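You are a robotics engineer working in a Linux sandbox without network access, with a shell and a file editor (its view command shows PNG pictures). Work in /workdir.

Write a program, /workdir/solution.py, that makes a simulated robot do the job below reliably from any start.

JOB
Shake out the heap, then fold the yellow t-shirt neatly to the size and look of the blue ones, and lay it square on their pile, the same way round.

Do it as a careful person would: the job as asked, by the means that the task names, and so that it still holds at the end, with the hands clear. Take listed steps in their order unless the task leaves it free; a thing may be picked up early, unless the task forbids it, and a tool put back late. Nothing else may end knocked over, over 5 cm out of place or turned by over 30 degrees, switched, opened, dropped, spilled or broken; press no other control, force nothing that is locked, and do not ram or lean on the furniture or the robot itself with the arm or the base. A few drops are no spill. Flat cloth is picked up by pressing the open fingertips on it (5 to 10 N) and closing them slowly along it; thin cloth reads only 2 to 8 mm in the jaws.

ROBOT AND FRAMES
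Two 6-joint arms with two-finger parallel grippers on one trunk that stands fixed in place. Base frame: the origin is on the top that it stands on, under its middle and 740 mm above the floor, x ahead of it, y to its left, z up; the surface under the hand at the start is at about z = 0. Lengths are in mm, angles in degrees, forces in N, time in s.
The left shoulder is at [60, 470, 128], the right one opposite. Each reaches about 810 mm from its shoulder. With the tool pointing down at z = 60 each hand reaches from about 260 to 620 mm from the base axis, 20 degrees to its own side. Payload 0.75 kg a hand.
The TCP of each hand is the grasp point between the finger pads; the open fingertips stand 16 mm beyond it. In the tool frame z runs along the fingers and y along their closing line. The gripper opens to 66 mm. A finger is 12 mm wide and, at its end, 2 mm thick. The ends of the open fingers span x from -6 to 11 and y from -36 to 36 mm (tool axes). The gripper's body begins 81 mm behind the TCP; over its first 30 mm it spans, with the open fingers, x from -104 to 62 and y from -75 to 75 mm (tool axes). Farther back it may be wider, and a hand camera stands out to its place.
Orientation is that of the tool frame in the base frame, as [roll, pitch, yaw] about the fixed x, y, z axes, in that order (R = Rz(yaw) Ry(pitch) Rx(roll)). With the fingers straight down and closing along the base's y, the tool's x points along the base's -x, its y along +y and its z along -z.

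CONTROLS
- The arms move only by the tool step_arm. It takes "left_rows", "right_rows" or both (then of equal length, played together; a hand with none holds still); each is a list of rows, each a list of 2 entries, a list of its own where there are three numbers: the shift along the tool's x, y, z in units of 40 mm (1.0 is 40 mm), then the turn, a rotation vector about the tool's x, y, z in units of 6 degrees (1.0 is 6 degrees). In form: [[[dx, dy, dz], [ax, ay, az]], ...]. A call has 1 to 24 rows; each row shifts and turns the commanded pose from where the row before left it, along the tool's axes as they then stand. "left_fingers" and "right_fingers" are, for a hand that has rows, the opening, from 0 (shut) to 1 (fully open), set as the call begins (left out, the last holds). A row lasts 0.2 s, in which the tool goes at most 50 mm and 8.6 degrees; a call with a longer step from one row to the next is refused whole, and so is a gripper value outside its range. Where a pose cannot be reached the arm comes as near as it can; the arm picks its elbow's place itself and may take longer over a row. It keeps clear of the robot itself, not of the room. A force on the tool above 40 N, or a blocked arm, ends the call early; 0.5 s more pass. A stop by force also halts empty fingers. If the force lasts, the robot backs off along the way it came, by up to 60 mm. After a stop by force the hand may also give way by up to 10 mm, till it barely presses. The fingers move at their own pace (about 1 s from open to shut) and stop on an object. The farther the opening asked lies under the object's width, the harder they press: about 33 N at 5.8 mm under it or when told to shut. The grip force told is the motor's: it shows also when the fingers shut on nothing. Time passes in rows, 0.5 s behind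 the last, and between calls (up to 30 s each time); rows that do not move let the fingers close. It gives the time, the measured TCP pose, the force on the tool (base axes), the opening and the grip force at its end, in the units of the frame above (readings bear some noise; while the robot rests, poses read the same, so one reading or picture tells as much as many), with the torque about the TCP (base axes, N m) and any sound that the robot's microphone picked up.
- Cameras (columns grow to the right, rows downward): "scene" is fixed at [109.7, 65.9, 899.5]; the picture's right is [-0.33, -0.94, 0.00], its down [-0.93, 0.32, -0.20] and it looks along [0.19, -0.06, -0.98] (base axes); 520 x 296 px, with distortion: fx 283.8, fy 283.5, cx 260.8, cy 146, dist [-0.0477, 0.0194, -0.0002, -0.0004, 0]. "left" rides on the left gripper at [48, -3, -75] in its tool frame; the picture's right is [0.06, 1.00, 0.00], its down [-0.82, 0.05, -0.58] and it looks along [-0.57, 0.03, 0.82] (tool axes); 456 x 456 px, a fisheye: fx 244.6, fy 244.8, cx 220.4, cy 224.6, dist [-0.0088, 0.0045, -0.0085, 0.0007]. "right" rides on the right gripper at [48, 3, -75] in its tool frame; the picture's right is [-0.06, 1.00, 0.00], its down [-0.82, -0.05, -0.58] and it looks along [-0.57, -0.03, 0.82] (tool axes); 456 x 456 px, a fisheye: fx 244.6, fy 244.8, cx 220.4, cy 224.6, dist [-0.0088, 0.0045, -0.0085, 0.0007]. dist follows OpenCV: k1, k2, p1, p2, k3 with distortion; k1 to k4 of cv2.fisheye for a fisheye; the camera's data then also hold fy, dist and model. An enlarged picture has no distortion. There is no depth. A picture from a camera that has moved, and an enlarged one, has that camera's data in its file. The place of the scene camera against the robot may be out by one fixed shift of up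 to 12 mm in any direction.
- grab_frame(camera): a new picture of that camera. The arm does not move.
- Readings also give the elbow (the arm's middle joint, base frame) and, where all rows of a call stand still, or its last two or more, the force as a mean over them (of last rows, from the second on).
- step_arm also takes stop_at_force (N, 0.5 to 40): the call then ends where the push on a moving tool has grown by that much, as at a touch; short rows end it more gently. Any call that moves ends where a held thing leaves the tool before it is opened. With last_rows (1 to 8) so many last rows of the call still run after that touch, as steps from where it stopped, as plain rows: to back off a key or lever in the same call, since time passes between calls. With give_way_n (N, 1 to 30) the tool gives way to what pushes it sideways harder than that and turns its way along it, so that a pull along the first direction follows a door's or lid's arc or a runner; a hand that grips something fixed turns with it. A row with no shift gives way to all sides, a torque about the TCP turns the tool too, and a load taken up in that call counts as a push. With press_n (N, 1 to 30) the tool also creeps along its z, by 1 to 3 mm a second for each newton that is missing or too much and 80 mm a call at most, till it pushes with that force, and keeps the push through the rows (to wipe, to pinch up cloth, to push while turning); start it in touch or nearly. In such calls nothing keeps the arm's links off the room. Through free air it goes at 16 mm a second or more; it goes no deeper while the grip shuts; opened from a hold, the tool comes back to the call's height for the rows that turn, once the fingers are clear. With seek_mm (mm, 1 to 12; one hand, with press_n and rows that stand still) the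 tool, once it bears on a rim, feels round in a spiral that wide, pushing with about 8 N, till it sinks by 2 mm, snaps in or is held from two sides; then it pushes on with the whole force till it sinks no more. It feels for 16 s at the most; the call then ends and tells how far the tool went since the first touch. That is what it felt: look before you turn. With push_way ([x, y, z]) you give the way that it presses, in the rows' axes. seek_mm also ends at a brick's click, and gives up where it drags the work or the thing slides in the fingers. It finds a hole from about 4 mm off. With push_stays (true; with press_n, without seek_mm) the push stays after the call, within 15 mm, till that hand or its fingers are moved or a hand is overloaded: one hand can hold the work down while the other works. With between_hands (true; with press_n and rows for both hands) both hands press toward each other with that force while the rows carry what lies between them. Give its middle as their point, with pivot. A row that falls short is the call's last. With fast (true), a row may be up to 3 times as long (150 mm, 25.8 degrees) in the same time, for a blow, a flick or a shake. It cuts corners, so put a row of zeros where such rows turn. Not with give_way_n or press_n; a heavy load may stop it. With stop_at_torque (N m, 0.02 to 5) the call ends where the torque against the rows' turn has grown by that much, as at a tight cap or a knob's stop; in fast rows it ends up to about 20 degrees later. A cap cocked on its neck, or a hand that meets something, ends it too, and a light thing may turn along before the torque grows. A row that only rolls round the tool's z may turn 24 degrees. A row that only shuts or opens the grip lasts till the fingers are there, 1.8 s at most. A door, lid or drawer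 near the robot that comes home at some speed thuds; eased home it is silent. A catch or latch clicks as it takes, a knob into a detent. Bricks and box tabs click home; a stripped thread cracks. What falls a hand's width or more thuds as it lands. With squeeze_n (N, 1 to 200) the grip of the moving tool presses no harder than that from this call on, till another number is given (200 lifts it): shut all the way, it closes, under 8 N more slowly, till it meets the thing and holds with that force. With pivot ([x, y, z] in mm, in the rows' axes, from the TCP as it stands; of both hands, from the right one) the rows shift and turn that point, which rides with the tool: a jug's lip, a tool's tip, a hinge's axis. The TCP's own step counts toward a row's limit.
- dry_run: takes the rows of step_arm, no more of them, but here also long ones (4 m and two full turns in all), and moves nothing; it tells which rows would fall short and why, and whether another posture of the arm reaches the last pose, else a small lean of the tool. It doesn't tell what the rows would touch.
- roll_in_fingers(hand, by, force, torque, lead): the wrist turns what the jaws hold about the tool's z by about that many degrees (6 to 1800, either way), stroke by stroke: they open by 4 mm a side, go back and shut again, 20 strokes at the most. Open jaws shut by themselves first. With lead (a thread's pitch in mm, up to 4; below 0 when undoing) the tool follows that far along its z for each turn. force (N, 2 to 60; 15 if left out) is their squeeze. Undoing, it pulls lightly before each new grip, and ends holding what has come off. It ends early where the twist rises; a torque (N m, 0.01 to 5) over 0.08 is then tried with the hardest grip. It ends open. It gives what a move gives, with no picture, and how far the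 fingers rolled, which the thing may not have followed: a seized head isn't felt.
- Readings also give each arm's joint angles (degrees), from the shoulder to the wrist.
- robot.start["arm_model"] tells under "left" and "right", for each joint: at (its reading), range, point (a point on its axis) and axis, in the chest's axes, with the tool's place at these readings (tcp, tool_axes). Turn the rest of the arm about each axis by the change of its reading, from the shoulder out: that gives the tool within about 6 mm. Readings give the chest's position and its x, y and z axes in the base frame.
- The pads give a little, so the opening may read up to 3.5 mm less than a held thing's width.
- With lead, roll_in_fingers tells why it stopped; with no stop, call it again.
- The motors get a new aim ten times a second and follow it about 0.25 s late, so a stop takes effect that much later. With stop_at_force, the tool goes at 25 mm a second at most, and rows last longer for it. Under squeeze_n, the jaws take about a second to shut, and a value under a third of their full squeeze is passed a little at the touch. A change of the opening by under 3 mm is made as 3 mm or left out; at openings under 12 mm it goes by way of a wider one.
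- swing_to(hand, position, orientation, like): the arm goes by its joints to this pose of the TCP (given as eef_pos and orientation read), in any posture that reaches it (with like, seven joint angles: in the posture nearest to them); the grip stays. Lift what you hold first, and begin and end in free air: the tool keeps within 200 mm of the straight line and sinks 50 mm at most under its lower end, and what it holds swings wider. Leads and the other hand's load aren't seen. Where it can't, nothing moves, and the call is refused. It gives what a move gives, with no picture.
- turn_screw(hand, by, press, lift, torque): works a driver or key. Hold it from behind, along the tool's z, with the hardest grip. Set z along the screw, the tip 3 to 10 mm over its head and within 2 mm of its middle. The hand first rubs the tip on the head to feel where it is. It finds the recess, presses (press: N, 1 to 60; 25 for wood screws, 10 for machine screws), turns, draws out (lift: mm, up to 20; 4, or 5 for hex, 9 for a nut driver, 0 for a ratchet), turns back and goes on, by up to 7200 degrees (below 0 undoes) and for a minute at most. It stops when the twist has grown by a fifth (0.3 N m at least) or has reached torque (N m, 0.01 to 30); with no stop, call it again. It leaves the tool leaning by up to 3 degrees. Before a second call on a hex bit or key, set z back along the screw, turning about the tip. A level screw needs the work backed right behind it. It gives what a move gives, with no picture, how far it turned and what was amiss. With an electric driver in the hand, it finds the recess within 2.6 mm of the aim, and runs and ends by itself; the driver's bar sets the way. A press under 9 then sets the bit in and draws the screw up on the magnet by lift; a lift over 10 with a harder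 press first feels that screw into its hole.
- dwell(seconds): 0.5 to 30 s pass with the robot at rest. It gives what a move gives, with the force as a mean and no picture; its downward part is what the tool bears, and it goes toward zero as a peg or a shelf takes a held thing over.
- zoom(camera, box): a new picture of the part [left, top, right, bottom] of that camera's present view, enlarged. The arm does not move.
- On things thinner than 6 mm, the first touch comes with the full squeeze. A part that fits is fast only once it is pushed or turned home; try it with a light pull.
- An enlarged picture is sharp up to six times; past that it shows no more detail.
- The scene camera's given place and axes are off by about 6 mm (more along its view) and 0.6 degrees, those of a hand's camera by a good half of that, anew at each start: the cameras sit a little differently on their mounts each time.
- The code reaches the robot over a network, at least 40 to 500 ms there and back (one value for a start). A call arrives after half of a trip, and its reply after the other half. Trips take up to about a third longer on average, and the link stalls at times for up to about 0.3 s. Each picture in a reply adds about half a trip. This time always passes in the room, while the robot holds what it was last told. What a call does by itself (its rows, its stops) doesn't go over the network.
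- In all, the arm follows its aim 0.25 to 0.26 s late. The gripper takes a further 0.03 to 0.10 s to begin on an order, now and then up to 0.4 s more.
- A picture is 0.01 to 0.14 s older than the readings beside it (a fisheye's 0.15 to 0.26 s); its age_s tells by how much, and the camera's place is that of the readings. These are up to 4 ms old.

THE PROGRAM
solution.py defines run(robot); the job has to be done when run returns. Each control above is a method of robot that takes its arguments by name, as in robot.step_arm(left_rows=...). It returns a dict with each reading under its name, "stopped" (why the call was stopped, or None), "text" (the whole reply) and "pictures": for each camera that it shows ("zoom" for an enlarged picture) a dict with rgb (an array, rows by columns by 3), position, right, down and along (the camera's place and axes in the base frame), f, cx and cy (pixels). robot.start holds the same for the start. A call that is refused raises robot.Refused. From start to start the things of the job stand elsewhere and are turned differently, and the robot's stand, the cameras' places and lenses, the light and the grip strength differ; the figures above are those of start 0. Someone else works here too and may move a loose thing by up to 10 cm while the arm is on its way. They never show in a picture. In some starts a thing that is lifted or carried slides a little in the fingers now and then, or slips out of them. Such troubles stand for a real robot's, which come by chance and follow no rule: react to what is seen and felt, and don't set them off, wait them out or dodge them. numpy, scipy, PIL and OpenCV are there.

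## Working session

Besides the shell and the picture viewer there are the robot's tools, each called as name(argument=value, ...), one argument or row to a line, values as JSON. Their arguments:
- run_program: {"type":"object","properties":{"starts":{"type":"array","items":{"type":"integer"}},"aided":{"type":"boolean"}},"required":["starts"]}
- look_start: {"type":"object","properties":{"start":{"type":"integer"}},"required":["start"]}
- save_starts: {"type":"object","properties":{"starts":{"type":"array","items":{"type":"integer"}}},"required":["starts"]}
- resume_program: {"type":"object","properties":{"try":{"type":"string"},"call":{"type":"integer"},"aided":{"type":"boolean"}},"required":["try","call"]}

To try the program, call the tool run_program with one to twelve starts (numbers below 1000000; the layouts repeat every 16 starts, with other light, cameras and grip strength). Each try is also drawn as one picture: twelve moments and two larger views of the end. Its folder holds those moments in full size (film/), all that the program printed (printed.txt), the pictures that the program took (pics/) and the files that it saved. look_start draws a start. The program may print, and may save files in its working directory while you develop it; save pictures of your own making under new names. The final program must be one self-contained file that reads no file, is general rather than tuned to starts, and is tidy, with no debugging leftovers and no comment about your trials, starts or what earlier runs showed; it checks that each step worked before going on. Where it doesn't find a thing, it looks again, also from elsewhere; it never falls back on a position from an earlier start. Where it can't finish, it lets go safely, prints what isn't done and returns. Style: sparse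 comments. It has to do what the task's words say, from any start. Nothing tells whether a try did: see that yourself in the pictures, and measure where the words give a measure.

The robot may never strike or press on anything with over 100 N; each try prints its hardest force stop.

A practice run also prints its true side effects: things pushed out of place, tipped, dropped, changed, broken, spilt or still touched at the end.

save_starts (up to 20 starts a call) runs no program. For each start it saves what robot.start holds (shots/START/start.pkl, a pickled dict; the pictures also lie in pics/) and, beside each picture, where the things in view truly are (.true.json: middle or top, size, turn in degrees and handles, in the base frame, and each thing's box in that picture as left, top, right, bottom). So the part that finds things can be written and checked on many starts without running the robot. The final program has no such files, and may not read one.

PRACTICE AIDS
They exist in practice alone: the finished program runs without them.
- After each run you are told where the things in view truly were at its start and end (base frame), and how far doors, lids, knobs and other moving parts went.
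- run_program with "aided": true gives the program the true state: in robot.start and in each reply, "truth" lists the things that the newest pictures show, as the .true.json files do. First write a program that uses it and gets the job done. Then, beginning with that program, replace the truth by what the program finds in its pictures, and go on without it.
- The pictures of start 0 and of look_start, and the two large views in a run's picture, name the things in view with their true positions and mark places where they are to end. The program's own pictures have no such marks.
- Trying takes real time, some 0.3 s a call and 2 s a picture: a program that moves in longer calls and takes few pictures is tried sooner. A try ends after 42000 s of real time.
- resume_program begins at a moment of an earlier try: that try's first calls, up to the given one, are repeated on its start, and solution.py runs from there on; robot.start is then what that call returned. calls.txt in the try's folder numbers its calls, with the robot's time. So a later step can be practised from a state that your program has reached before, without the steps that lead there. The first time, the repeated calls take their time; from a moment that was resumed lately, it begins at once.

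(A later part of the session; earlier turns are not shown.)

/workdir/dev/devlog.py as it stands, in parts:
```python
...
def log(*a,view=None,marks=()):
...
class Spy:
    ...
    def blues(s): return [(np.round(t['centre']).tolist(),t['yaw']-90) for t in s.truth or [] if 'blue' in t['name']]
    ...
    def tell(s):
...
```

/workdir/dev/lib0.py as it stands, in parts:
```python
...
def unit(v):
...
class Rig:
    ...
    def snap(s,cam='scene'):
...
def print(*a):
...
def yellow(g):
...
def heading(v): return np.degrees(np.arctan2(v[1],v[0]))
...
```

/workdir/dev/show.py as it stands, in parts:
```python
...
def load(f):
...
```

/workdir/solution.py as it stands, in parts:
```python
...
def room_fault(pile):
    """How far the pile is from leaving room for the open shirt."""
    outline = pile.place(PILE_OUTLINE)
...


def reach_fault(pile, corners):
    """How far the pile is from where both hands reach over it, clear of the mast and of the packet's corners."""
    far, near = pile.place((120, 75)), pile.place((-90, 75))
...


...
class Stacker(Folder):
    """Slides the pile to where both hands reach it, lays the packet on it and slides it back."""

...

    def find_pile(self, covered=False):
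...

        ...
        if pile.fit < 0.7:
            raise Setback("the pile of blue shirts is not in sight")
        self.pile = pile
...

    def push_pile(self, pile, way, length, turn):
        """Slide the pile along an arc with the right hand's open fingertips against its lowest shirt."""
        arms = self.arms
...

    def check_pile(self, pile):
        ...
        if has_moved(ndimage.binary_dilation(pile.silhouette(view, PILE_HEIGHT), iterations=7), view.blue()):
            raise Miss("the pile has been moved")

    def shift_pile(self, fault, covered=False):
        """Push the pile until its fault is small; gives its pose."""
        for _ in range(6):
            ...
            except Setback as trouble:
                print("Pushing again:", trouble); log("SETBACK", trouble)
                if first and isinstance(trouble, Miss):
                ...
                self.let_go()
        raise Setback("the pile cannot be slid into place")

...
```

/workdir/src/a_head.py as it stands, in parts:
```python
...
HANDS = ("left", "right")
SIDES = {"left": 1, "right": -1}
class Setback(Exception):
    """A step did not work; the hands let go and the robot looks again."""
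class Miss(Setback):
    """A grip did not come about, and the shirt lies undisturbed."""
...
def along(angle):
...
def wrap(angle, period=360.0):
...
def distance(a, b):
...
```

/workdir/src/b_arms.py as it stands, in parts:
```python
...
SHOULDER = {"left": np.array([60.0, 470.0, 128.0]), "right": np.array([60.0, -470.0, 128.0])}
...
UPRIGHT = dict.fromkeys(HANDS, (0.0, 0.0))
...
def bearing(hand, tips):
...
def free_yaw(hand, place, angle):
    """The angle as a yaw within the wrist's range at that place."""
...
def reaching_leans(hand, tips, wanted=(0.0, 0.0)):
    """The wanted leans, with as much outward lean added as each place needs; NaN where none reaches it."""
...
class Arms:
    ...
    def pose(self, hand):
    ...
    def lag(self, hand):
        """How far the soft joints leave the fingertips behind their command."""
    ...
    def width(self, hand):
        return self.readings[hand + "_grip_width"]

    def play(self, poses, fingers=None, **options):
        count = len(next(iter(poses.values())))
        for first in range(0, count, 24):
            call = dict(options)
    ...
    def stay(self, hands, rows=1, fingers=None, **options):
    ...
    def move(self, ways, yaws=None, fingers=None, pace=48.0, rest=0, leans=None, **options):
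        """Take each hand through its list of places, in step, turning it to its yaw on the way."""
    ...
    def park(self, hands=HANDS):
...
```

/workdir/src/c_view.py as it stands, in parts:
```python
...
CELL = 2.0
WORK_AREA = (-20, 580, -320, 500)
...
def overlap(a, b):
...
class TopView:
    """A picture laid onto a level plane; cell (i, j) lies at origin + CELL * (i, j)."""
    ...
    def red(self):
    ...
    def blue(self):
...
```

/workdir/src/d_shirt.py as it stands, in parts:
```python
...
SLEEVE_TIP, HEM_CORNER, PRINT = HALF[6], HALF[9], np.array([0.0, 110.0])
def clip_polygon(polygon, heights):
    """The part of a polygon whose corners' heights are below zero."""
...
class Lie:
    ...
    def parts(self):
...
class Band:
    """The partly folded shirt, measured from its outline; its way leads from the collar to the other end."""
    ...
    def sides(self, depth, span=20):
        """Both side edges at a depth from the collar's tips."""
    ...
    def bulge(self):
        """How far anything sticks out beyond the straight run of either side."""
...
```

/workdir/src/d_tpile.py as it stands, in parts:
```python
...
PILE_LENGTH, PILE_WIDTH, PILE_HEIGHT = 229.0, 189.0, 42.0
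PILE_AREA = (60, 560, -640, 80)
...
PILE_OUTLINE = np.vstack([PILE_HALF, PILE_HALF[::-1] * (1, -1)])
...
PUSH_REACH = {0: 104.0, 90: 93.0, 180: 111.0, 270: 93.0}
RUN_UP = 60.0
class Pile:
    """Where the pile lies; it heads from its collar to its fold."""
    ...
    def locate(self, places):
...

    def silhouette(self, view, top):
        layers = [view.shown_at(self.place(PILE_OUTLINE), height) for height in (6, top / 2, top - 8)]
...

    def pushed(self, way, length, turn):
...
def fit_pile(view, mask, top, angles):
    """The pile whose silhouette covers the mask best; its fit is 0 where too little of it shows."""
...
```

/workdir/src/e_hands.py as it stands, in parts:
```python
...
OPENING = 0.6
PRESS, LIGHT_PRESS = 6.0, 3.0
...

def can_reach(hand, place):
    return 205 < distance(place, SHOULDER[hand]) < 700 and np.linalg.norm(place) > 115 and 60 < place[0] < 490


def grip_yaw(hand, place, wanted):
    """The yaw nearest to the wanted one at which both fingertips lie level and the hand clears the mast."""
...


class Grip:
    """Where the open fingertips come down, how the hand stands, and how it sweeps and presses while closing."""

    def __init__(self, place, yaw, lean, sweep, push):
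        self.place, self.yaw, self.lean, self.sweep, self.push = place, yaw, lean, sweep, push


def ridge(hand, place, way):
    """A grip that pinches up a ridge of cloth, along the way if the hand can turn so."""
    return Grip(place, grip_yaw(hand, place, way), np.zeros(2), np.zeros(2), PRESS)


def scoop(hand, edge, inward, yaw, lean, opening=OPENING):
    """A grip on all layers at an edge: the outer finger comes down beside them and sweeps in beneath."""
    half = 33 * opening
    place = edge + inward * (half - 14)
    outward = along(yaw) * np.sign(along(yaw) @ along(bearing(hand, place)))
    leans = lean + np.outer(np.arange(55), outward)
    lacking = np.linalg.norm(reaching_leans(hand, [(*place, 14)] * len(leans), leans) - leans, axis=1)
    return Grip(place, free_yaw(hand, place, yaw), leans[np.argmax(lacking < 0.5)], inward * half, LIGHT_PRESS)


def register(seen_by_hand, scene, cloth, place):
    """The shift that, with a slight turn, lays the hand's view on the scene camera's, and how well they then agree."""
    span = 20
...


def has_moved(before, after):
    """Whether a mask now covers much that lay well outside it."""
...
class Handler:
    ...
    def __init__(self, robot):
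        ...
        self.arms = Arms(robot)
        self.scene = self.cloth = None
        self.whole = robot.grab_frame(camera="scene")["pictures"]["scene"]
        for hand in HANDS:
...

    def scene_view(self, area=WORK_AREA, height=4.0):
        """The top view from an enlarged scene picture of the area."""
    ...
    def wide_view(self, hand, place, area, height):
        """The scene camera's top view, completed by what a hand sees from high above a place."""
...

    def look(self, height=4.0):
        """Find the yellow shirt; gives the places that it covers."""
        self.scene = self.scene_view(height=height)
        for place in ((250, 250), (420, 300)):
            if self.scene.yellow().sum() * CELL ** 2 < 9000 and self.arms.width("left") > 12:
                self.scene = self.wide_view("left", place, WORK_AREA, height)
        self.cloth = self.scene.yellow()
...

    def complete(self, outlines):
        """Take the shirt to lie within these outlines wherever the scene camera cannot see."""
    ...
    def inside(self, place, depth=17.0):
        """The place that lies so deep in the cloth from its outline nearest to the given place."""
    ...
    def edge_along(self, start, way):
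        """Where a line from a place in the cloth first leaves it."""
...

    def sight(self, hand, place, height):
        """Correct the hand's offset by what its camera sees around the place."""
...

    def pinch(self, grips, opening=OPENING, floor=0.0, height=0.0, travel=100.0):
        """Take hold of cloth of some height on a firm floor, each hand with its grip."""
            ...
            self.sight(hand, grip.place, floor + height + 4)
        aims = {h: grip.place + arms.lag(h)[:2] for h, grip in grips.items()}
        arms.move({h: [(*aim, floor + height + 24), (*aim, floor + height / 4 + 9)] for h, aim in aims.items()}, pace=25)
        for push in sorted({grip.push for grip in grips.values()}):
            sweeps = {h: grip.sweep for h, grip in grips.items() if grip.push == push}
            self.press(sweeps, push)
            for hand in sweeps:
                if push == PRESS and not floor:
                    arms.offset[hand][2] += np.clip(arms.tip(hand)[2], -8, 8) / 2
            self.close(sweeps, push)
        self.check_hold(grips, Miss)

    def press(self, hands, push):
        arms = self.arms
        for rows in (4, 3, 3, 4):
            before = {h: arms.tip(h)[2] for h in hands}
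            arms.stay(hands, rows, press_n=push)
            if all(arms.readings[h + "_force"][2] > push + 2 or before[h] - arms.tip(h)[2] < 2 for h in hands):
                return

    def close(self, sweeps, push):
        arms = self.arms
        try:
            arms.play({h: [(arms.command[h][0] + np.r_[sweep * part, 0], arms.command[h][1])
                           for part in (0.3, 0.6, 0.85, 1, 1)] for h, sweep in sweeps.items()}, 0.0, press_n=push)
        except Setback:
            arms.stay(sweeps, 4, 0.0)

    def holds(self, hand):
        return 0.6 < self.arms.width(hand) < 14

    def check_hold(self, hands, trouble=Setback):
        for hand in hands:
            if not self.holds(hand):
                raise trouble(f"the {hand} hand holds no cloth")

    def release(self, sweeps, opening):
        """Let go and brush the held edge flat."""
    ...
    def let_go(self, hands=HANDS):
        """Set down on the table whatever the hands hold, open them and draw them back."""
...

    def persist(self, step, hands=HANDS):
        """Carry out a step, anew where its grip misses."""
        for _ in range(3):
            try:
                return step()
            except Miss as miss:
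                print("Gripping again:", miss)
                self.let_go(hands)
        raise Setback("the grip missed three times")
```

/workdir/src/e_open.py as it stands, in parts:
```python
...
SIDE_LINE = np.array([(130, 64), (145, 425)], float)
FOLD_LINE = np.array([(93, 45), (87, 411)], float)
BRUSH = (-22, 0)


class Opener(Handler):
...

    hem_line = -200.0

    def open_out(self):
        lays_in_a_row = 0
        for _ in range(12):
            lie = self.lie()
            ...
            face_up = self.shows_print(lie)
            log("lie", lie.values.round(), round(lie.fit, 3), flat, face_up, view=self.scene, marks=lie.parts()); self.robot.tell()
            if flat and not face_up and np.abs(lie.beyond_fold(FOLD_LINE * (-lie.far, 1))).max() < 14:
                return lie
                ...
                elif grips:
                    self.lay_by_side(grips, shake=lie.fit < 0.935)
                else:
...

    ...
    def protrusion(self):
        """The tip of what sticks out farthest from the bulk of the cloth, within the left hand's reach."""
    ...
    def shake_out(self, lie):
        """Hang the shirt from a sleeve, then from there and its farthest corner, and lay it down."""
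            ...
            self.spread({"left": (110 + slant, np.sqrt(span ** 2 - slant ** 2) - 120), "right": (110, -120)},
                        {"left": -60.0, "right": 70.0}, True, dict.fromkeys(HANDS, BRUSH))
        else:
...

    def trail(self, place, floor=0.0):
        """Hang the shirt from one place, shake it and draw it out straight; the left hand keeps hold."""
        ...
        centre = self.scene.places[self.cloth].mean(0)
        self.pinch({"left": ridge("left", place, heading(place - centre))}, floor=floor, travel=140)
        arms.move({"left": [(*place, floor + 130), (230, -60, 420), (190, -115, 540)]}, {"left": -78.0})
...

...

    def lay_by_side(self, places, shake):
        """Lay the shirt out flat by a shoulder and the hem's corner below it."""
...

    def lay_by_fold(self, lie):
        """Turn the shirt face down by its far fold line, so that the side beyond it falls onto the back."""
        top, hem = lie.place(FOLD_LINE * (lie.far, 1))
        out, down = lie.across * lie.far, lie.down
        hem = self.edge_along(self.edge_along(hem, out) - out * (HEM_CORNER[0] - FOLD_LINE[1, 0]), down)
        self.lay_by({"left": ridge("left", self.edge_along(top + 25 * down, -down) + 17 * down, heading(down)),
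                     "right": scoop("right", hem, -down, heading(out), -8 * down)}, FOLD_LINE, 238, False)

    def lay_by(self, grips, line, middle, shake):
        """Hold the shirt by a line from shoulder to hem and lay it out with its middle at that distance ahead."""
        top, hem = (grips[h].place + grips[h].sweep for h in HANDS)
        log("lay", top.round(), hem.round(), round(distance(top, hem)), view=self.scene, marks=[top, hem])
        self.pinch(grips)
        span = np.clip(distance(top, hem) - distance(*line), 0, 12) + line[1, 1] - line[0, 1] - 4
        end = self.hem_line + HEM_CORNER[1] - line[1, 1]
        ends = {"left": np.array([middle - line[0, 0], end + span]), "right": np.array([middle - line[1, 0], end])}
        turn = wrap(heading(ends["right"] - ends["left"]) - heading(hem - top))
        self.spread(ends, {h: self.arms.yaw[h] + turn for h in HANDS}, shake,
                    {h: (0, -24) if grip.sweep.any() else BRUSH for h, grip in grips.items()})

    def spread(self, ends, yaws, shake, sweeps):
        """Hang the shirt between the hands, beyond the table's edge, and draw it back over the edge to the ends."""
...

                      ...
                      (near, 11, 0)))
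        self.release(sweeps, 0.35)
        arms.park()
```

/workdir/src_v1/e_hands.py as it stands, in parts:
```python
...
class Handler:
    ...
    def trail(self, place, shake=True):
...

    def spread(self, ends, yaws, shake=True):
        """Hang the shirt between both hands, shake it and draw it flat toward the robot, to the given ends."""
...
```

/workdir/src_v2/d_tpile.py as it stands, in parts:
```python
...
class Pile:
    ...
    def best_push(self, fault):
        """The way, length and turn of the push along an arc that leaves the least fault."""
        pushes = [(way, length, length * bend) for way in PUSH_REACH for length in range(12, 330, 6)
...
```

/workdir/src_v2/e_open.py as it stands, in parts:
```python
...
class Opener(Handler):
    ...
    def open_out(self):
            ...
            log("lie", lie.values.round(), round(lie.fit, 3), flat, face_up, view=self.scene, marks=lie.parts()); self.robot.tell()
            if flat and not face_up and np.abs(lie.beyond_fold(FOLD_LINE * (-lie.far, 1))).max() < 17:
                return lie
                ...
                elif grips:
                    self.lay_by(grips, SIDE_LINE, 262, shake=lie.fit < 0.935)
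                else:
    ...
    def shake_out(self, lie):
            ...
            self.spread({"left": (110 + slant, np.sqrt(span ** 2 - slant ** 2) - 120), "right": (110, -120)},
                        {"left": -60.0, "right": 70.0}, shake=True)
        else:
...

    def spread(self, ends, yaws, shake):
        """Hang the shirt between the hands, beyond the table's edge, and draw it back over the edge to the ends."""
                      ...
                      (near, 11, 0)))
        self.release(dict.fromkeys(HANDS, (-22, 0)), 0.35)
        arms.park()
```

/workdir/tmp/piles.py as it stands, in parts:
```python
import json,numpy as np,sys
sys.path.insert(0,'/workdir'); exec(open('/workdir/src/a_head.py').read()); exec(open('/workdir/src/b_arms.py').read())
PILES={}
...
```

```bash
cd /workdir && mkdir -p src_m2 && cp src/* src_m2/ && python3 - <<'EOF'
import re
def sub(path, old, new, count=1):
    s=open(path).read(); assert old in s, (path, old); open(path,'w').write(s.replace(old,new,count))

# ---- arms
sub('src/b_arms.py','''        return self.readings[hand + "_grip_width"]
''','''        return self.readings[hand + "_grip_width"]

    def clock(self):
        return self.readings["time_s"]
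''')

# ---- pile
sub('src/d_tpile.py','''    def silhouette(self, view, top):''','''    def gap(self, place):
        """How far a place lies outside the pile; below zero within it."""
        return -cv2.pointPolygonTest(PILE_OUTLINE.astype("f4"), self.locate(place).tolist(), True)

    def silhouette(self, view, top):''')

# ---- hands
p='src/e_hands.py'
s=open(p).read()
a=s.index('def can_reach'); b=s.index('def grip_yaw')
s=s[:a]+s[b:]
a=s.index('class Grip:'); b=s.index('def register')
s=s[:a]+'''class Grip:
    """Where the open fingertips come down, how the hand stands and sweeps, and the least thickness that it must get."""

    def __init__(self, place, yaw, lean, sweep, least):
        self.place, self.yaw, self.lean, self.sweep, self.least = place, yaw, lean, sweep, least
        self.push = LIGHT_PRESS if sweep.any() else PRESS


def ridge(hand, place, way, least=1.4):
    """A grip that pinches up a ridge of cloth, along the way if the hand can turn so."""
    return Grip(place, grip_yaw(hand, place, way), np.zeros(2), np.zeros(2), least)


def scoop(hand, edge, inward, yaw, lean, opening=OPENING, least=1.4):
    """A grip on all layers at an edge: the outer finger comes down beside them and sweeps in beneath."""
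    half = 33 * opening
    place = edge + inward * (half - 14)
    outward = along(yaw) * np.sign(along(yaw) @ along(bearing(hand, place)))
    leans = lean + np.outer(np.arange(55), outward)
    lacking = np.linalg.norm(reaching_leans(hand, [(*place, 14)] * len(leans), leans) - leans, axis=1)
    return Grip(place, free_yaw(hand, place, yaw), leans[np.argmax(lacking < 0.5)], inward * half, least)


'''+s[b:]
s=s.replace('''        self.scene = self.cloth = None
''','''        self.scene = self.cloth = self.pile = None
        self.misses = 0
''')
s=s.replace('''    def sight(self, hand, place, height):''','''    def can_pinch(self, hand, place):
        return (205 < distance(place, SHOULDER[hand]) < 700 and np.linalg.norm(place) > 115 and 60 < place[0] < 490
                and self.pile.gap(place) > 50)

    def sight(self, hand, place, height):''')
a=s.index('        aims = {h: grip.place + arms.lag'); b=s.index('    def holds(self')
s=s[:a]+'''        aims = {h: grip.place + arms.lag(h)[:2] for h, grip in grips.items()}
        arms.move({h: [(*aim, floor + height + 24), (*aim, floor + height / 2 + 9)] for h, aim in aims.items()}, pace=14)
        self.touch_down(grips)
        for hand, grip in grips.items():
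            if not floor and not grip.sweep.any():
                arms.offset[hand][2] += np.clip(arms.tip(hand)[2], -8, 8) / 2
        for push in sorted({grip.push for grip in grips.values()}):
            self.close({h: grip.sweep for h, grip in grips.items() if grip.push == push}, push)
        slack = [h for h in grips if arms.readings[h + "_grip_force"] < 15]
        if slack:
            arms.stay(slack, 2, 0.0)
        for hand, grip in grips.items():
            if not self.holds(hand) or (arms.width(hand) < grip.least and self.misses < 2):
                raise Miss(f"the {hand} hand has not got all the cloth")

    def touch_down(self, hands):
        arms = self.arms
        for rows in (4, 3, 3, 4):
            before = {h: arms.tip(h)[2] for h in hands}
            arms.stay(hands, rows, press_n=PRESS)
            if all(arms.readings[h + "_force"][2] > PRESS + 2 or before[h] - arms.tip(h)[2] < 2 for h in hands):
                return

    def close(self, sweeps, push):
        arms = self.arms
        try:
            arms.play({h: [(arms.command[h][0] + np.r_[sweep * part, 0], arms.command[h][1])
                           for part in (0.3, 0.6, 0.85, 1, 1)] for h, sweep in sweeps.items()}, 0.0, press_n=push)
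        except Setback:
            arms.stay(sweeps, 4, 0.0)

'''+s[b:]
s=s.replace('''    def check_hold(self, hands, trouble=Setback):
        for hand in hands:
            if not self.holds(hand):
                raise trouble(f"the {hand} hand holds no cloth")''','''    def check_hold(self, hands):
        for hand in hands:
            if not self.holds(hand):
                raise Setback(f"the {hand} hand has lost the cloth")''')
a=s.index('    def persist(')
s=s[:a]+'''    def persist(self, step, hands=HANDS):
        """Carry out a step, anew where its grip misses."""
        try:
            for self.misses in range(4):
                try:
                    return step()
                except Miss as miss:
                    print("Gripping again:", miss); log("SETBACK", miss)
                    self.let_go(hands)
        finally:
            self.misses = 0
        raise Setback("the grip keeps missing")
'''
open(p,'w').write(s)

# ---- opening
p='src/e_open.py'
s=open(p).read()
s=s.replace('can_reach(','self.can_pinch(')
s=s.replace('FOLD_LINE = np.array([(93, 45), (87, 411)], float)','FOLD_LINE = np.array([(95, 45), (73, 423)], float)')
s=s.replace('''    hem_line = -200.0

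''','')
s=s.replace('for _ in range(12):','for _ in range(9):').replace('.max() < 14:','.max() < 17:')
s=s.replace('''{"left": -60.0, "right": 70.0}, True, dict.fromkeys(HANDS, BRUSH))''','''{"left": -60.0, "right": 70.0}, shake=True)''')
a=s.index('    def lay_by_side'); b=s.index('    def spread')
s=s[:a]+'''    def lay_by_fold(self, lie):
        """Turn the shirt face down by its far fold line, so that the side beyond it falls onto the back."""
        top, hem = lie.place(FOLD_LINE * (lie.far, 1))
        places = {"left": self.edge_along(top + 25 * lie.down, -lie.down) + 17 * lie.down,
                  "right": self.edge_along(hem - 25 * lie.down, lie.down) - 15 * lie.down}
        if self.pile.gap(places["right"]) < 45:
            return self.shake_out(lie)
        self.lay_by(places, FOLD_LINE, 246, shake=False, least=2.6)

    def lay_by(self, places, line, middle, shake, least=1.4):
        """Hold the shirt by a line from shoulder to hem and lay it out with its middle at that distance ahead."""
        top, hem = places["left"], places["right"]
        log("lay", top.round(), hem.round(), round(distance(top, hem)), view=self.scene, marks=[top, hem])
        self.pinch({h: ridge(h, place, heading(hem - top), least) for h, place in places.items()})
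        span = np.clip(distance(top, hem) - distance(*line), 0, 12) + line[1, 1] - line[0, 1] - 4
        end = np.clip(self.pile.place(PILE_OUTLINE)[:, 1].max() + 74, -165, -90)
        ends = {"left": np.array([middle - line[0, 0], end + span]), "right": np.array([middle - line[1, 0], end])}
        turn = wrap(heading(ends["right"] - ends["left"]) - heading(hem - top))
        self.spread(ends, {h: self.arms.yaw[h] + turn for h in HANDS}, shake)

'''+s[b:]
s=s.replace('self.lay_by_side(grips, shake=lie.fit < 0.935)','self.lay_by(grips, SIDE_LINE, 262, shake=lie.fit < 0.935)')
s=s.replace('def spread(self, ends, yaws, shake, sweeps):','def spread(self, ends, yaws, shake):').replace('self.release(sweeps, 0.35)','self.release(dict.fromkeys(HANDS, (-22, 0)), 0.35)')
s=s.replace('BRUSH = (-22, 0)\n','')
s=s.replace('flat, face_up, view=self.scene','flat, face_up, self.robot.blues(), view=self.scene')
open(p,'w').write(s)
EOF
cat > src/f_fold.py <<'EOF'


# ---------------------------------------------------------------- folding

# The strip's width at two depths. It tapers, so that its sides overlap at the hem and one grip takes both.
STRIP_WIDTHS = ((70, 188.0), (400, 145.0))
COLLAR_LINE = 194.0


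class Folder(Opener):
    """Folds the face-down shirt into a packet."""

    def fold_far_side(self):
        """Turn the far sleeve and side onto the back; gives the strip's outline and where its sides overlap."""
        arms, lie = self.arms, self.open_out()
        out, down = lie.across * lie.far, lie.down
        line = []
        for (depth, width), share in zip(STRIP_WIDTHS, (0.4, 1.0)):
            middle = lie.place((0, depth))
            lack = np.clip(width / 2 - distance(middle, self.edge_along(middle, -out)), -18, 18)
            line.append(middle + out * (width / 2 + share * lack))
        normal = along(heading(line[1] - line[0]) + 90)

        cuff, sleeve = 0.79 * down - 0.61 * out, 0.61 * down + 0.79 * out
        tip = self.inside(lie.place(SLEEVE_TIP * (lie.far, 1)), 0)
        grips = {"left": ridge("left", self.edge_along(tip - 22 * sleeve + 20 * cuff, -cuff) + 16 * cuff, heading(sleeve)),
                 "right": scoop("right", self.edge_along(lie.place((lie.far * 100, 416)), out), -out, heading(-out) - 90,
                                -8 * out)}
        self.pinch(grips)

        ways = {}
        for hand, slack in (("left", 20), ("right", 13)):
            start, held = arms.tip(hand)[:2], grips[hand].place + grips[hand].sweep
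            across = 2 * (held - line[0]) @ normal - slack
            ways[hand] = [(*start + (held - normal * across - start) * k, 16 + 0.425 * across * z)
                          for k, z in ((0.1, 0.5), (0.35, 1), (0.62, 1), (0.87, 0.52), (1, 0))]
        arms.move(ways, {"left": arms.yaw["left"] - 104, "right": arms.yaw["right"]}, pace=36,
                  leans={"left": (0, 0), "right": 8 * out})
        self.release({"left": -25 * (0.79 * down + 0.61 * out), "right": -28 * out}, 0.35)
        arms.park()
        body = lie.parts()[0]
        return clip_polygon(body, (body - line[0]) @ normal), 0.7 * lack

    def fold_hem(self, outline, seam):
        """Draw the strip into the right hand's reach and turn its hem up to the collar."""
        arms = self.arms
        self.look()
        strip = Band(self.complete([outline]), np.array([0.0, -1.0]))
        log("strip", round(strip.length()), [round(strip.width(t)) for t in (70, 220, 400)], round(strip.bulge(), 1), round(seam), view=self.scene); self.robot.tell()
        if strip.length() < 415 or strip.bulge() > 14 or any(abs(strip.width(d) - w) > 19 for d, w in STRIP_WIDTHS):
            raise Setback("the sides are not folded neatly")

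        down = strip.way
        aside = along(heading(down) + 90) * (seam - 8 * (self.misses == 1))
        edge = self.edge_along(strip.middle(390) + aside, down)
        if self.pile.gap(edge) < 40:
            raise Setback("the hem lies too near the pile")
        self.pinch({"right": scoop("right", edge, -down, heading(down) - 90, -14 * down, 0.8, 4.2)}, 0.8, height=3)
        start = arms.tip("right")[:2]
        top = np.array([max(start[0], 275), start[1] + 62 - max(strip.middle(16)[1] - COLLAR_LINE, 20)])
        arms.move({"right": [(*start + (top - start) * k, z) for k, z in ((0.2, 60), (0.5, 120), (1, 175))]}, pace=30)
        self.check_hold(["right"])

        points = self.look()
        chest = Band(points[points @ down < np.min(points @ down) + 220], down).middle(70)
        down = unit(top - aside - chest)
        target = self.edge_along(chest, -down) + 28 * down + aside
        log("dragged", target.round(), round(heading(down)), view=self.scene, marks=[target])
        arms.move({"right": [(*top + (target - top) * k, z)
                             for k, z in ((0.3, 170), (0.55, 145), (0.8, 93), (0.95, 48), (1, 22))]},
                  {"right": arms.yaw["right"] + wrap(heading(down) - heading(strip.way))}, leans=UPRIGHT, pace=30)
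        self.release({"right": -30 * down}, 0.4)
        arms.park()

    def packet(self):
        packet = Band(self.look(), np.array([0.0, -1.0]))
        log("half", round(packet.length()), [round(packet.width(t)) for t in (70, packet.length() - 40)], round(packet.bulge(), 1), round(heading(packet.way)), view=self.scene); self.robot.tell()
        if abs(packet.length() - 226) > 20 or not 150 < packet.width(packet.length() - 40) < 200:
            raise Setback("the hem is not folded up neatly")
        return packet
EOF
cat > src/g_stack.py <<'EOF'


# ---------------------------------------------------------------- stacking

SPLAY = 27.0


def room_fault(pile):
    """How far the pile is from leaving room for the open shirt."""
    outline = pile.place(PILE_OUTLINE)
    excess = (outline[:, 1].max() + 190, 2 * (outline[:, 0].max() - 480),
              2 * (118 - np.linalg.norm(outline - SHOULDER["right"][:2], axis=1).min()))
    return np.linalg.norm(np.maximum(excess, 0)) / 32


def reach_fault(pile, corners):
    """How far the pile is from where both hands reach over it, clear of the mast and of the packet's corners."""
    far, near = pile.place((90, 60)), pile.place((-110, 60))
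    excess = (distance(far, SHOULDER["left"]) - 668, distance(near, SHOULDER["left"]) - 665,
              145 - (near + 98 * pile.side)[0], 1.3 * (PILE_WIDTH / 2 + 54 - pile.locate(corners)[:, 1].min()),
              pile.middle[0] - 335, 2 * (abs(pile.angle - 5) - 15))
    return np.linalg.norm(np.maximum(excess, 0)) / 24


def place_fault(pile, home):
    return np.linalg.norm([*pile.middle - home.middle, 2.2 * wrap(pile.angle - home.angle)]) / 27


def best_push(pile, fault):
    """The way, length and turn of the push along an arc that leaves the least fault."""
    starts = {way: pile.place(-(reach + RUN_UP) * along(way)) for way, reach in PUSH_REACH.items()}
    pushes = [(way, length, length * bend) for way, start in starts.items()
              if 165 < distance(start, SHOULDER["right"]) < 660 and np.linalg.norm(start) > 130
              for length in range(12, 330, 6) for bend in np.linspace(-0.22, 0.22, 17)]
    if not pushes:
        raise Setback("the pile is out of reach")
    return min(pushes, key=lambda push: fault(pile.pushed(*push)) + push[1] / 500 + abs(push[2]) / 500)


class Stacker(Folder):
    """Slides the pile to where both hands reach it, lays the packet on it and slides it back."""

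    home = None

    def find_pile(self, covered=False):
        def fit(view):
            if covered:
                pile = fit_pile(view, view.blue() | view.yellow(), PILE_HEIGHT + 22, self.pile.angle + np.r_[-40, 0, 40])
            else:
                pile = fit_pile(view, view.blue(), PILE_HEIGHT, range(0, 360, 45))
            log("pile", pile.middle.round(), round(pile.angle), round(pile.fit, 3), round(pile.share_seen, 2), self.robot.blues(), view=view, marks=[pile.place(PILE_OUTLINE)])
            return pile

        pile = fit(self.scene_view(PILE_AREA, 34.0))
        for place in ((370, -380), (400, -250)):
            if pile.fit < 0.8 or pile.share_seen < 0.6:
                pile = fit(self.wide_view("right", place, PILE_AREA, 34.0))
        if pile.fit < 0.7:
            raise Setback("the pile of blue shirts is not in sight")
        self.pile = pile
        return pile

    def push_pile(self, pile, way, length, turn):
        """Slide the pile along an arc with the right hand's open fingertips against its lowest shirt."""
        arms = self.arms
        touch = np.radians(turn) / length * 86 ** 2 * along(way - 90) - PUSH_REACH[way] * along(way)
        track = [pile.pushed(way, length * k, turn * k).place(touch) for k in np.linspace(0, 1, 7)]
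        first, last = along(pile.angle + way), along(pile.angle + way + turn)
        start = track[0] - RUN_UP * first
        yaw = free_yaw("right", track[3], heading(-first - last)) - turn / 2
        log("push", way, length, round(turn))
        arms.move({"right": [(*start, 140), (*start, 100)]}, {"right": yaw}, 1.0, leans={"right": first * 28})
        self.check_pile(pile)
        arms.move({"right": [(*start, 8)]}, pace=16, rest=1)
        arms.move({"right": [(*place, 6) for place in (track[0] - 25 * first, *track[1:])]}, {"right": yaw + turn},
                  leans={"right": last * 28}, pace=17)
        arms.move({"right": [(*track[-1] - 18 * last, 10), (*track[-1] - 34 * last, 140)]})
        arms.park()

    def check_pile(self, pile):
        view = self.scene_view(PILE_AREA, 34.0)
        if has_moved(ndimage.binary_dilation(pile.silhouette(view, PILE_HEIGHT), iterations=7), view.blue()):
            raise Miss("the pile has been moved")

    def shift_pile(self, fault, covered=False):
        """Push the pile until its fault is small; gives its pose."""
        for _ in range(6):
            pile = self.find_pile(covered)
            if fault(pile) < 1:
                return pile
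            first = self.home is None
            self.home = self.home or pile
            try:
                self.push_pile(pile, *best_push(pile, fault))
            except Setback as trouble:
                print("Pushing again:", trouble); log("SETBACK", trouble)
                if first and isinstance(trouble, Miss):
                    self.home = None
                self.let_go()
        raise Setback("the pile cannot be slid into place")

    def return_pile(self, covered):
        if self.home:
            self.shift_pile(lambda pile: place_fault(pile, self.home), covered)

    def stack(self):
        """Turn the packet face up onto the pile."""
        packet = self.packet()
        corners = packet.sides(packet.length() - 20) + 20 * packet.way
        pile = self.shift_pile(lambda p: reach_fault(p, corners))
        self.carry(self.packet(), pile)

    def carry(self, packet, pile):
        """Lift the packet by the corners of its fold, set its collar on the pile and lay it forward."""
        arms, down, length = self.arms, packet.way, packet.length()
        middle, half = packet.middle(length - 40), packet.width(length - 40) / 2 - 21
        first = heading(-down)
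        last = first + wrap(pile.angle - first)

        def splay(angle, tilt=0.0):
            return {h: along(angle - 90 * sign) * SPLAY - down * tilt for h, sign in SIDES.items()}

        def both(stations):
            return {h: [(*place + along(angle + 90) * sign * half, z) for place, angle, z in stations]
                    for h, sign in SIDES.items()}

        edges = {h: self.edge_along(way[0][:2], down) for h, way in both([(middle, first, 0)]).items()}
        self.pinch({h: scoop(h, edges[h], -down, first - 90, splay(first, 12)[h], 0.7, 4.3) for h in HANDS}, 0.7, height=8)
        snap(self, HANDS, "fold")
        held, hang = np.mean([arms.tip(h)[:2] for h in HANDS], axis=0), length - 22
        high, end = PILE_HEIGHT + hang + 26, np.array([length / 2 - 21, 0])
        arms.move(both([(held - down * k, first, z) for k, z in ((5, 60), (25, 0.7 * hang), (55, high))]),
                  leans=splay(first), pace=36)
        start, above = held - down * 55, pile.place(end - (hang + 2, 0))
        arms.move(both([(start + (above - start) * k, first + (last - first) * k, high) for k in np.linspace(0.2, 1, 5)]),
                  dict.fromkeys(HANDS, last - 90), leans=splay(last), pace=36, rest=3)
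        self.check_hold(HANDS)
        self.check_pile(pile); self.robot.tell()
        arms.move(both([(pile.place(end - (hang * k, 0)), last, PILE_HEIGHT + 8 + hang * z)
                        for k, z in ((0.98, 0.97), (0.79, 0.92), (0.56, 0.78), (0.29, 0.52), (0.07, 0.2), (0, 0.03))]),
                  pace=26)
        self.release(dict.fromkeys(HANDS, 26 * pile.ahead), 0.45)
        arms.move({h: [arms.tip(h, True) + (-40, 90 * sign, 60)] for h, sign in SIDES.items()})
        arms.park()
EOF
python3 dev/vs.py 30 0,2,4,6,7,8,9,10,11 'laid' 600; cat dev/zoomv.py
```

```text
(3010, 1640, 3)
import sys,pickle,glob,cv2,numpy as np
for f in ('a_head','c_view'): exec(open(f'/workdir/src/{f}.py').read())
CELL=0.6
# usage: zoomv.py run:start:v[:half] ...   enlarged top views around the yellow shirt
ims=[]
for a in sys.argv[1:]:
    run,st,v,*r=a.split(':'); R=pickle.load(open('/workdir/runs/%03d_start%s/rec.pkl'%(int(run),st),'rb'))
    p=[x for x in R if x['v']==int(v)-1][-1]['pic']; V=TopView(p,(-50,600,-560,500),10.); c=V.places[V.yellow()]; c=(c.min(0)+c.max(0))/2; h=int(r[0]) if r else 140
    im=TopView(p,(c[0]-h,c[0]+h,c[1]-h,c[1]+h),10.).rgb[::-1,::-1,::-1]; im=cv2.resize(im,(480,480),interpolation=cv2.INTER_AREA); cv2.putText(im,a,(3,15),0,.55,(0,0,255),1,cv2.LINE_AA); ims.append(im)
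n=min(4,len(ims))
while len(ims)%n: ims.append(np.zeros_like(ims[0]))
cv2.imwrite('/workdir/tmp/m.png',np.vstack([np.hstack(ims[i:i+n]) for i in range(0,len(ims),n)]))
```

```bash
cd /workdir && python3 dev/zoomv.py 30:0:28:150 30:2:38:150 30:4:28:150 30:6:41:150 30:7:28:150 30:8:39:150 30:9:28:150 30:10:31:150 30:11:31:150; cat runs/030_start0/printed.txt | tail -20; python3 - <<'EOF'
import json
T=json.load(open('/workdir/shots/0/pics/000_scene.true.json'))
print(json.dumps(T)[:2500])
EOF
```

```text
{"time_s": 0.0, "things": [{"name": "yellow t-shirt", "centre": [224.0, 17.0, 32.0], "corners": [[324.0, 88.0, 4.0], [275.0, 118.0, 4.0], [107.0, -31.0, 8.0], [180.0, -82.0, 2.0]], "top_z": 111.0, "own_corners": [[220.0, 96.0, 1.0], [228.0, 24.0, 1.0], [126.0, -32.0, 1.0], [301.0, 72.0, 1.0]], "lies_open": 0.21, "neck": [202.0, -67.0, 5.0], "box": [226, 133, 297, 193]}, {"name": "folded blue t-shirt", "centre": [310.0, -349.0, 31.0], "size": [189.0, 229.0, 21.0], "yaw": 93.0, "tilt": 0, "foot_top_z": [21.0, 42.0], "box": [329, 71, 396, 134]}, {"name": "folded blue t-shirt", "centre": [298.0, -355.0, 10.0], "size": [189.0, 229.0, 21.0], "yaw": 91.0, "tilt": 0, "foot_top_z": [-2.0, 22.0], "box": [334, 107, 395, 136]}]}
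```

View /workdir/tmp/m.png

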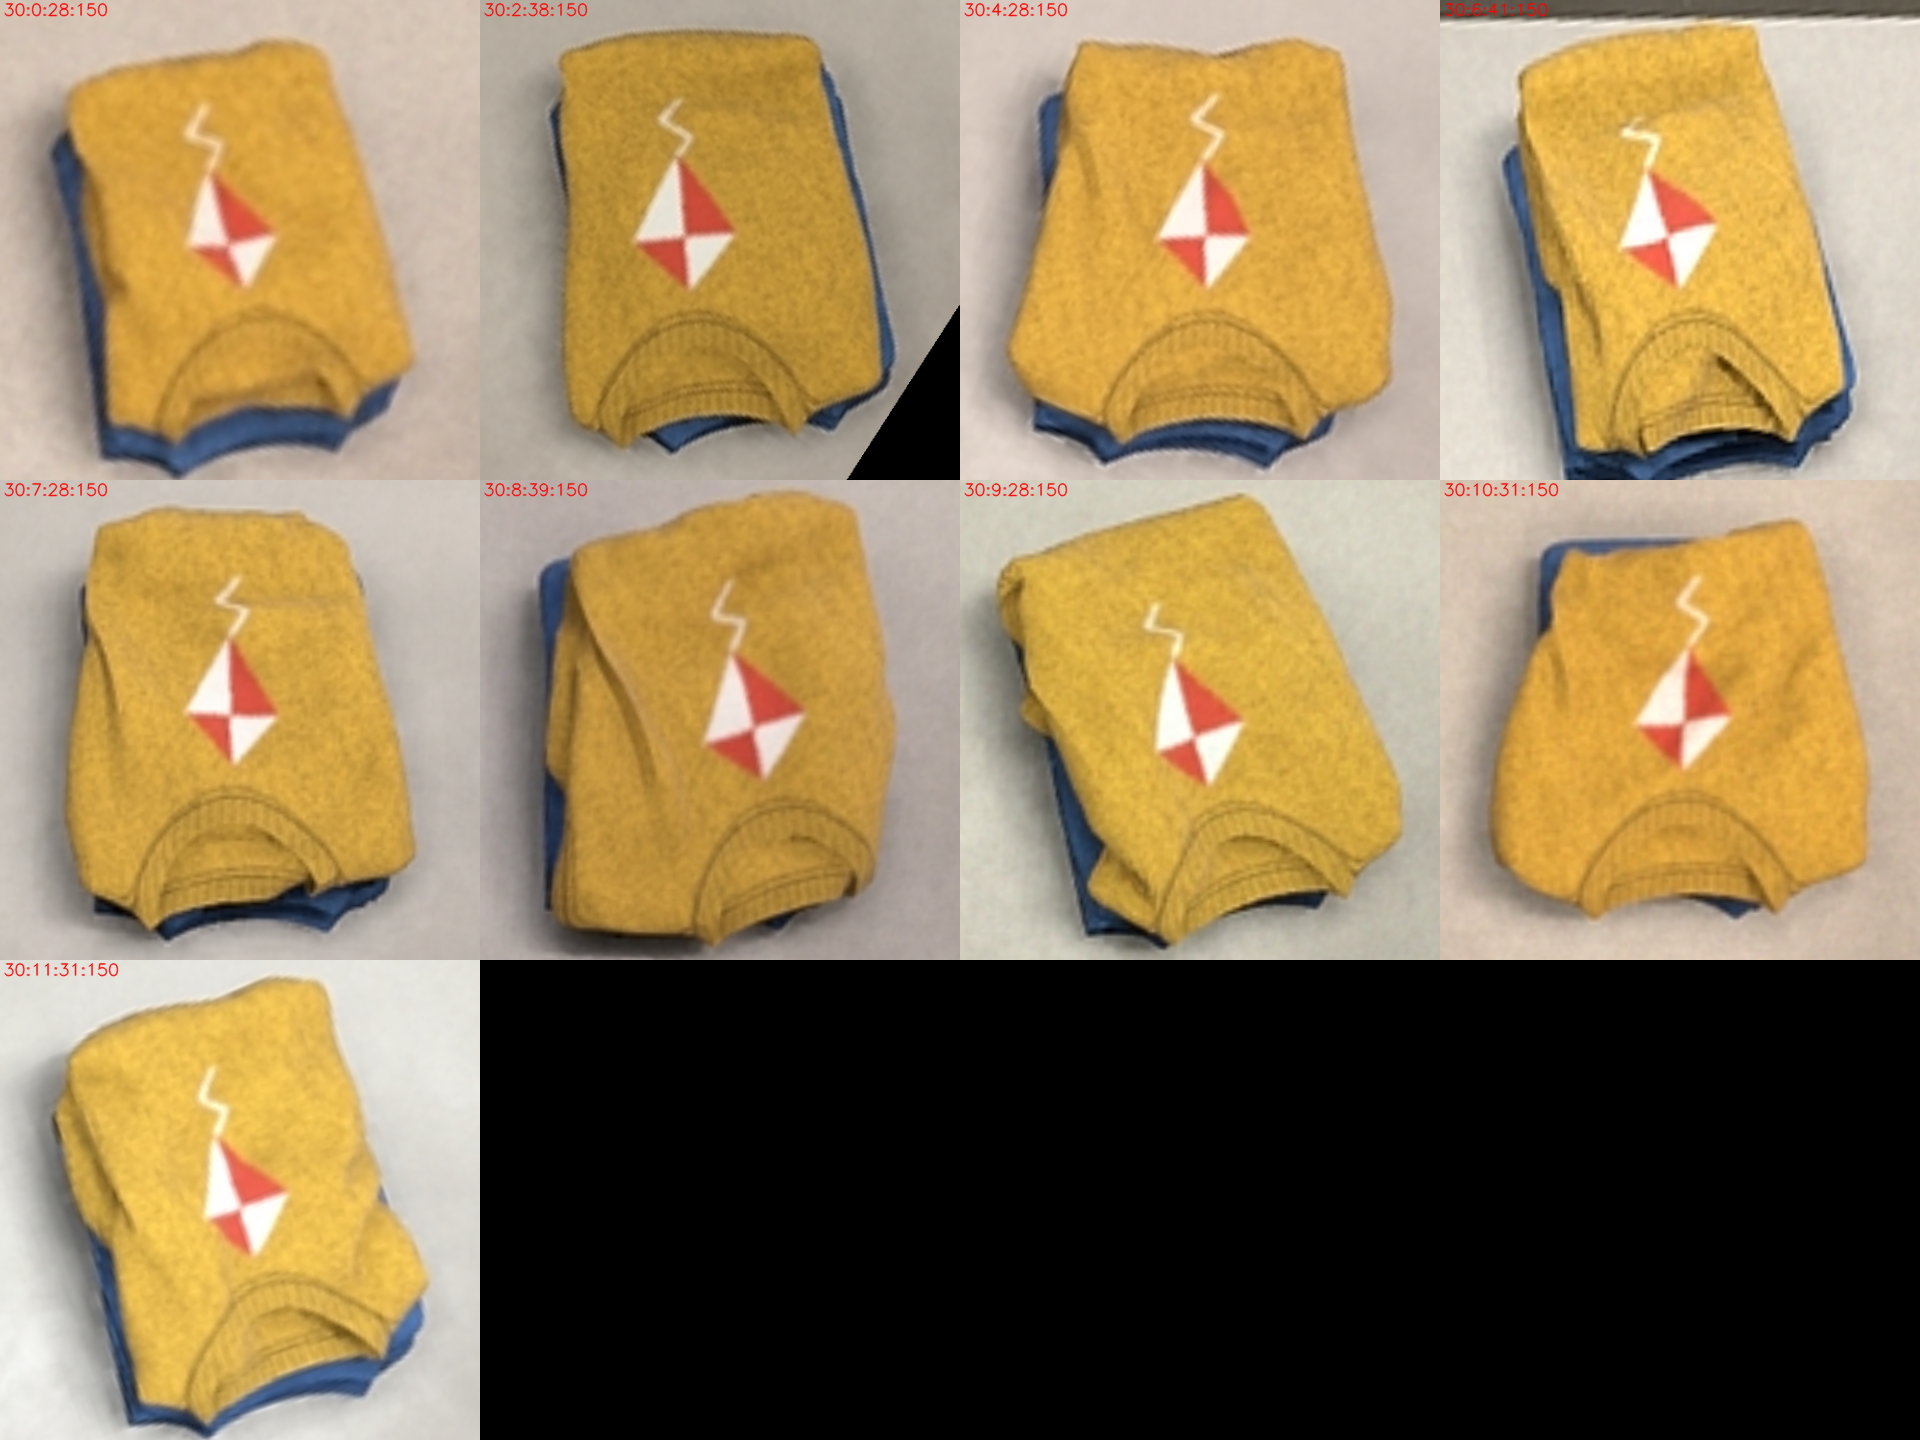

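```bash
cd /workdir && cat > src/h_job.py <<'EOF'


# ---------------------------------------------------------------- the job

ROUNDS = 10
LAST_START = 640.0
PACKET_TOP = PILE_HEIGHT + 18


def flaws(points, printed, pile):
    """How the shirt on the pile departs from a neat one, each as a share of what is allowed."""
    shirt, local = Band(points, pile.ahead), pile.locate(points)
    low, high = local.min(0), local.max(0)
    size = np.array([PILE_LENGTH, PILE_WIDTH]) - 3
    offsets = np.arange(-50, 51, 2) + (low[1] + high[1]) / 2
    back = np.array([[local[np.abs(local[:, 1] - offset - side) < 4, 0].min(initial=0) for offset in offsets]
                     for side in (-50, -16, 16, 50)])
    neckline = back[1] + back[2] - back[0] - back[3]
    return {"its edges are off the pile's": np.abs([low + size / 2, high - size / 2]).max() / 21,
            "its size is off": np.abs(high - low - size).max() / 21,
            "it is not square": (1 - len(points) * CELL ** 2 / np.prod(high - low)) / 0.22,
            "it lies askew": abs(wrap(heading(shirt.way) - pile.angle)) / 7,
            "something sticks out": shirt.bulge() / 11,
            "its collar is off the middle": abs(offsets[neckline.argmax()] - offsets.mean()) / 19,
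            "its front does not show": distance(printed.mean(0), pile.middle) / 32 if len(printed) > 40 else 9}


class Job(Stacker):
    def inspect(self):
        """The worst flaw of the shirt on the pile, or None where it lies neatly."""
        points = self.look(PACKET_TOP, PILE_AREA)
        found = flaws(points, self.scene.places[self.scene.red() & self.cloth], self.pile)
        log("laid", np.round(list(found.values()), 2), self.robot.blues(), view=self.scene, marks=[self.pile.place(PILE_OUTLINE)]); self.robot.tell()
        return max(found, key=found.get) if max(found.values()) > 1 else None

    def clear_pile(self):
        """Draw the shirt away where it lies on the pile or too close to it for pushing."""
        for _ in range(3):
            points = self.look(PACKET_TOP)[::7]
            gaps = np.array([self.pile.gap(point) for point in points])
            if gaps.min() > 75:
                return
            if gaps.min() < -50:
                self.trail(min(points[gaps < -40], key=lambda p: distance(p, SHOULDER["left"])), PILE_HEIGHT, 20)
            else:
                self.look()
                self.trail(self.protrusion())
            self.let_go()

    def attempt(self):
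        if self.home and place_fault(self.pile, self.home) > 1 and room_fault(self.pile) > 1:
            self.clear_pile()
            self.return_pile(False)
        self.shift_pile(room_fault)
        outline, seam = self.persist(self.fold_far_side)
        self.persist(lambda: self.fold_hem(outline, seam))
        self.persist(self.stack)
        return self.inspect()

    def do(self):
        """Gives what is left undone, or None."""
        for _ in range(ROUNDS):
            stacked = False
            try:
                self.arms.park()
                flaw = self.attempt()
                stacked, undone = True, flaw and f"the shirt lies on the pile, but {flaw}"
            except Setback as trouble:
                undone = f"the shirt is not folded and stacked: {trouble}"
                self.let_go()
            if not undone or self.arms.clock() > LAST_START:
                break
            print("Starting over, as", undone); log("SETBACK", undone[26:])
        try:
            self.return_pile(stacked)
        except Setback as trouble:
            print("Not done: the pile is not back in its place:", trouble)
            self.let_go()
        return undone
EOF
cat > dev/flaw.py <<'EOF'
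import sys,pickle,glob,re,os,numpy as np
os.makedirs('/workdir/tmp/mock_start0',exist_ok=True); os.chdir('/workdir/tmp/mock_start0')
for f in sorted(glob.glob('/workdir/src/[a-h]_*.py')): exec(open(f).read())
print('edges size square askew bulge collar front')
for run in sys.argv[1:]:
  for d in sorted(glob.glob('/workdir/runs/%03d_*'%int(run)),key=lambda d:int(d.split('start')[-1])):
    R=None
    for l in open(d+'/log.txt'):
        m=re.match(r'<v(\d+)> pile \[ *(-?\d+)\. +(-?\d+)\.\] (-?\d+)',l)
        if m: pile=Pile(*map(float,m.groups()[1:]))
        m=re.match(r'<v(\d+)> laid',l)
        if m:
            R=R or pickle.load(open(d+'/rec.pkl','rb')); r=[x for x in R if x['v']==int(m.group(1))-1][-1]; V=TopView(r['pic'],PILE_AREA,PACKET_TOP); c=V.yellow()
            try: f=flaws(V.places[c],V.places[V.red()&c],pile)
            except Setback as e: print(d[-12:],e); continue
            loc=pile.locate(V.places[c]); o=''
            if r['truth']:
                Y=[t for t in r['truth'] if 'yellow' in t['name']][0]; B=sorted([t for t in r['truth'] if 'blue' in t['name']],key=lambda t:-t['centre'][2])
                if B:
                    P=Pile(*B[0]['centre'][:2],B[0]['yaw']-90); C=P.locate(np.array(Y['corners'])[:,:2]); C=C[np.argsort((np.degrees(np.arctan2(C[:,1],C[:,0])))%360)]
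                    o=f"neck {P.locate(Y['neck'][:2]).round().astype(int)} {C.round().astype(int).tolist()} top {Y['top_z']}"
            print(run,d.split('start')[-1].rjust(3),'v'+m.group(1),' '.join(f'{v:.2f}' for v in f.values()),'BAD' if max(f.values())>1 else 'ok ',loc.min(0).round().astype(int),loc.max(0).round().astype(int),pile.locate(V.places[V.red()&c].mean(0)).round(),o)
EOF
python3 - <<'EOF'
p='/workdir/src/e_hands.py'; s=open(p).read()
s=s.replace('def look(self, height=4.0):','def look(self, height=4.0, area=WORK_AREA):').replace('self.scene = self.scene_view(height=height)','self.scene = self.scene_view(area, height)').replace('self.wide_view("left", place, WORK_AREA, height)','self.wide_view("left", place, area, height)')
open(p,'w').write(s)
p='/workdir/src/e_open.py'; s=open(p).read()
s=s.replace('def trail(self, place, floor=0.0):','def trail(self, place, floor=0.0, height=0.0):').replace('floor=floor, travel=140)','floor=floor, height=height, travel=140)')
open(p,'w').write(s)
EOF
python3 dev/flaw.py 30 32
```

```text
edges size square askew bulge collar front
30   0 v28 0.87 0.17 0.65 0.09 0.33 0.32 0.76 ok  [-95 -87] [130  95] [24.  1.] neck [-80   1] [[125, 72], [-74, 88], [-74, -94], [113, -70]] top 83.0
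30   2 v38 0.84 0.93 0.76 0.42 0.23 0.95 0.81 ok  [-115  -78] [131 109] [14. 22.] neck [-96  26] [[122, 73], [-85, 103], [-94, -77], [99, -70]] top 83.0
30   4 v28 0.95 1.75 0.84 0.33 0.53 0.32 0.66 BAD [-103 -110] [129 113] [21. -5.] neck [-91 -10] [[124, 66], [-74, 97], [-74, -112], [111, -79]] top 79.0
30   6 v41 1.28 1.23 0.54 0.03 0.18 0.53 0.78 BAD [-112  -74] [140  88] [24.  6.] neck [-94  12] [[123, 71], [-85, 85], [-94, -75], [111, -65]] top 85.0
30   7 v28 0.98 0.85 0.84 0.15 0.13 0.11 0.63 ok  [-110  -95] [134 107] [20.  4.] neck [-101    8] [[115, 75], [-89, 97], [-87, -93], [123, -43]] top 85.0
30   8 v39 0.91 1.56 0.72 0.39 0.60 1.58 0.86 BAD [-132 -107] [127  99] [ -3. -27.] neck [-110  -55] [[92, 73], [-107, 88], [-94, -105], [106, -89]] top 93.0
30   9 v28 0.86 0.83 0.72 0.88 1.29 0.11 0.26 BAD [-112  -99] [131 101] [7. 4.] neck [-105   -5] [[120, 90], [-116, 50], [-93, -98], [112, -70]] top 85.0
30  10 v31 0.86 1.70 1.01 0.10 0.35 0.42 0.15 BAD [-120 -111] [118 111] [ 4. -2.] neck [-102   -6] [[97, 70], [-89, 104], [-77, -109], [112, -59]] top 91.0
30  11 v31 1.13 0.49 0.62 0.30 0.73 0.11 0.54 BAD [-100  -85] [137  98] [17.  2.] neck [-90   3] [[125, 71], [-79, 91], [-64, -93], [119, -77]] top 87.0
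32  16 v59 2.32 1.11 1.28 0.88 0.46 0.63 9.00 BAD [-88 -91] [162 114] [nan nan] neck [ 5 24] [[170, 4], [151, 66], [-86, 77], [-67, -102]] top 76.0/workdir/dev/flaw.py:22: RuntimeWarning: Mean of empty slice.
  print(run,d.split('start')[-1].rjust(3),'v'+m.group(1),' '.join(f'{v:.2f}' for v in f.values()),'BAD' if max(f.values())>1 else 'ok ',loc.min(0).round().astype(int),loc.max(0).round().astype(int),pile.locate(V.places[V.red()&c].mean(0)).round(),o)
numpy/_core/_methods.py:136: RuntimeWarning: invalid value encountered in divide
  ret = um.true_divide(
```

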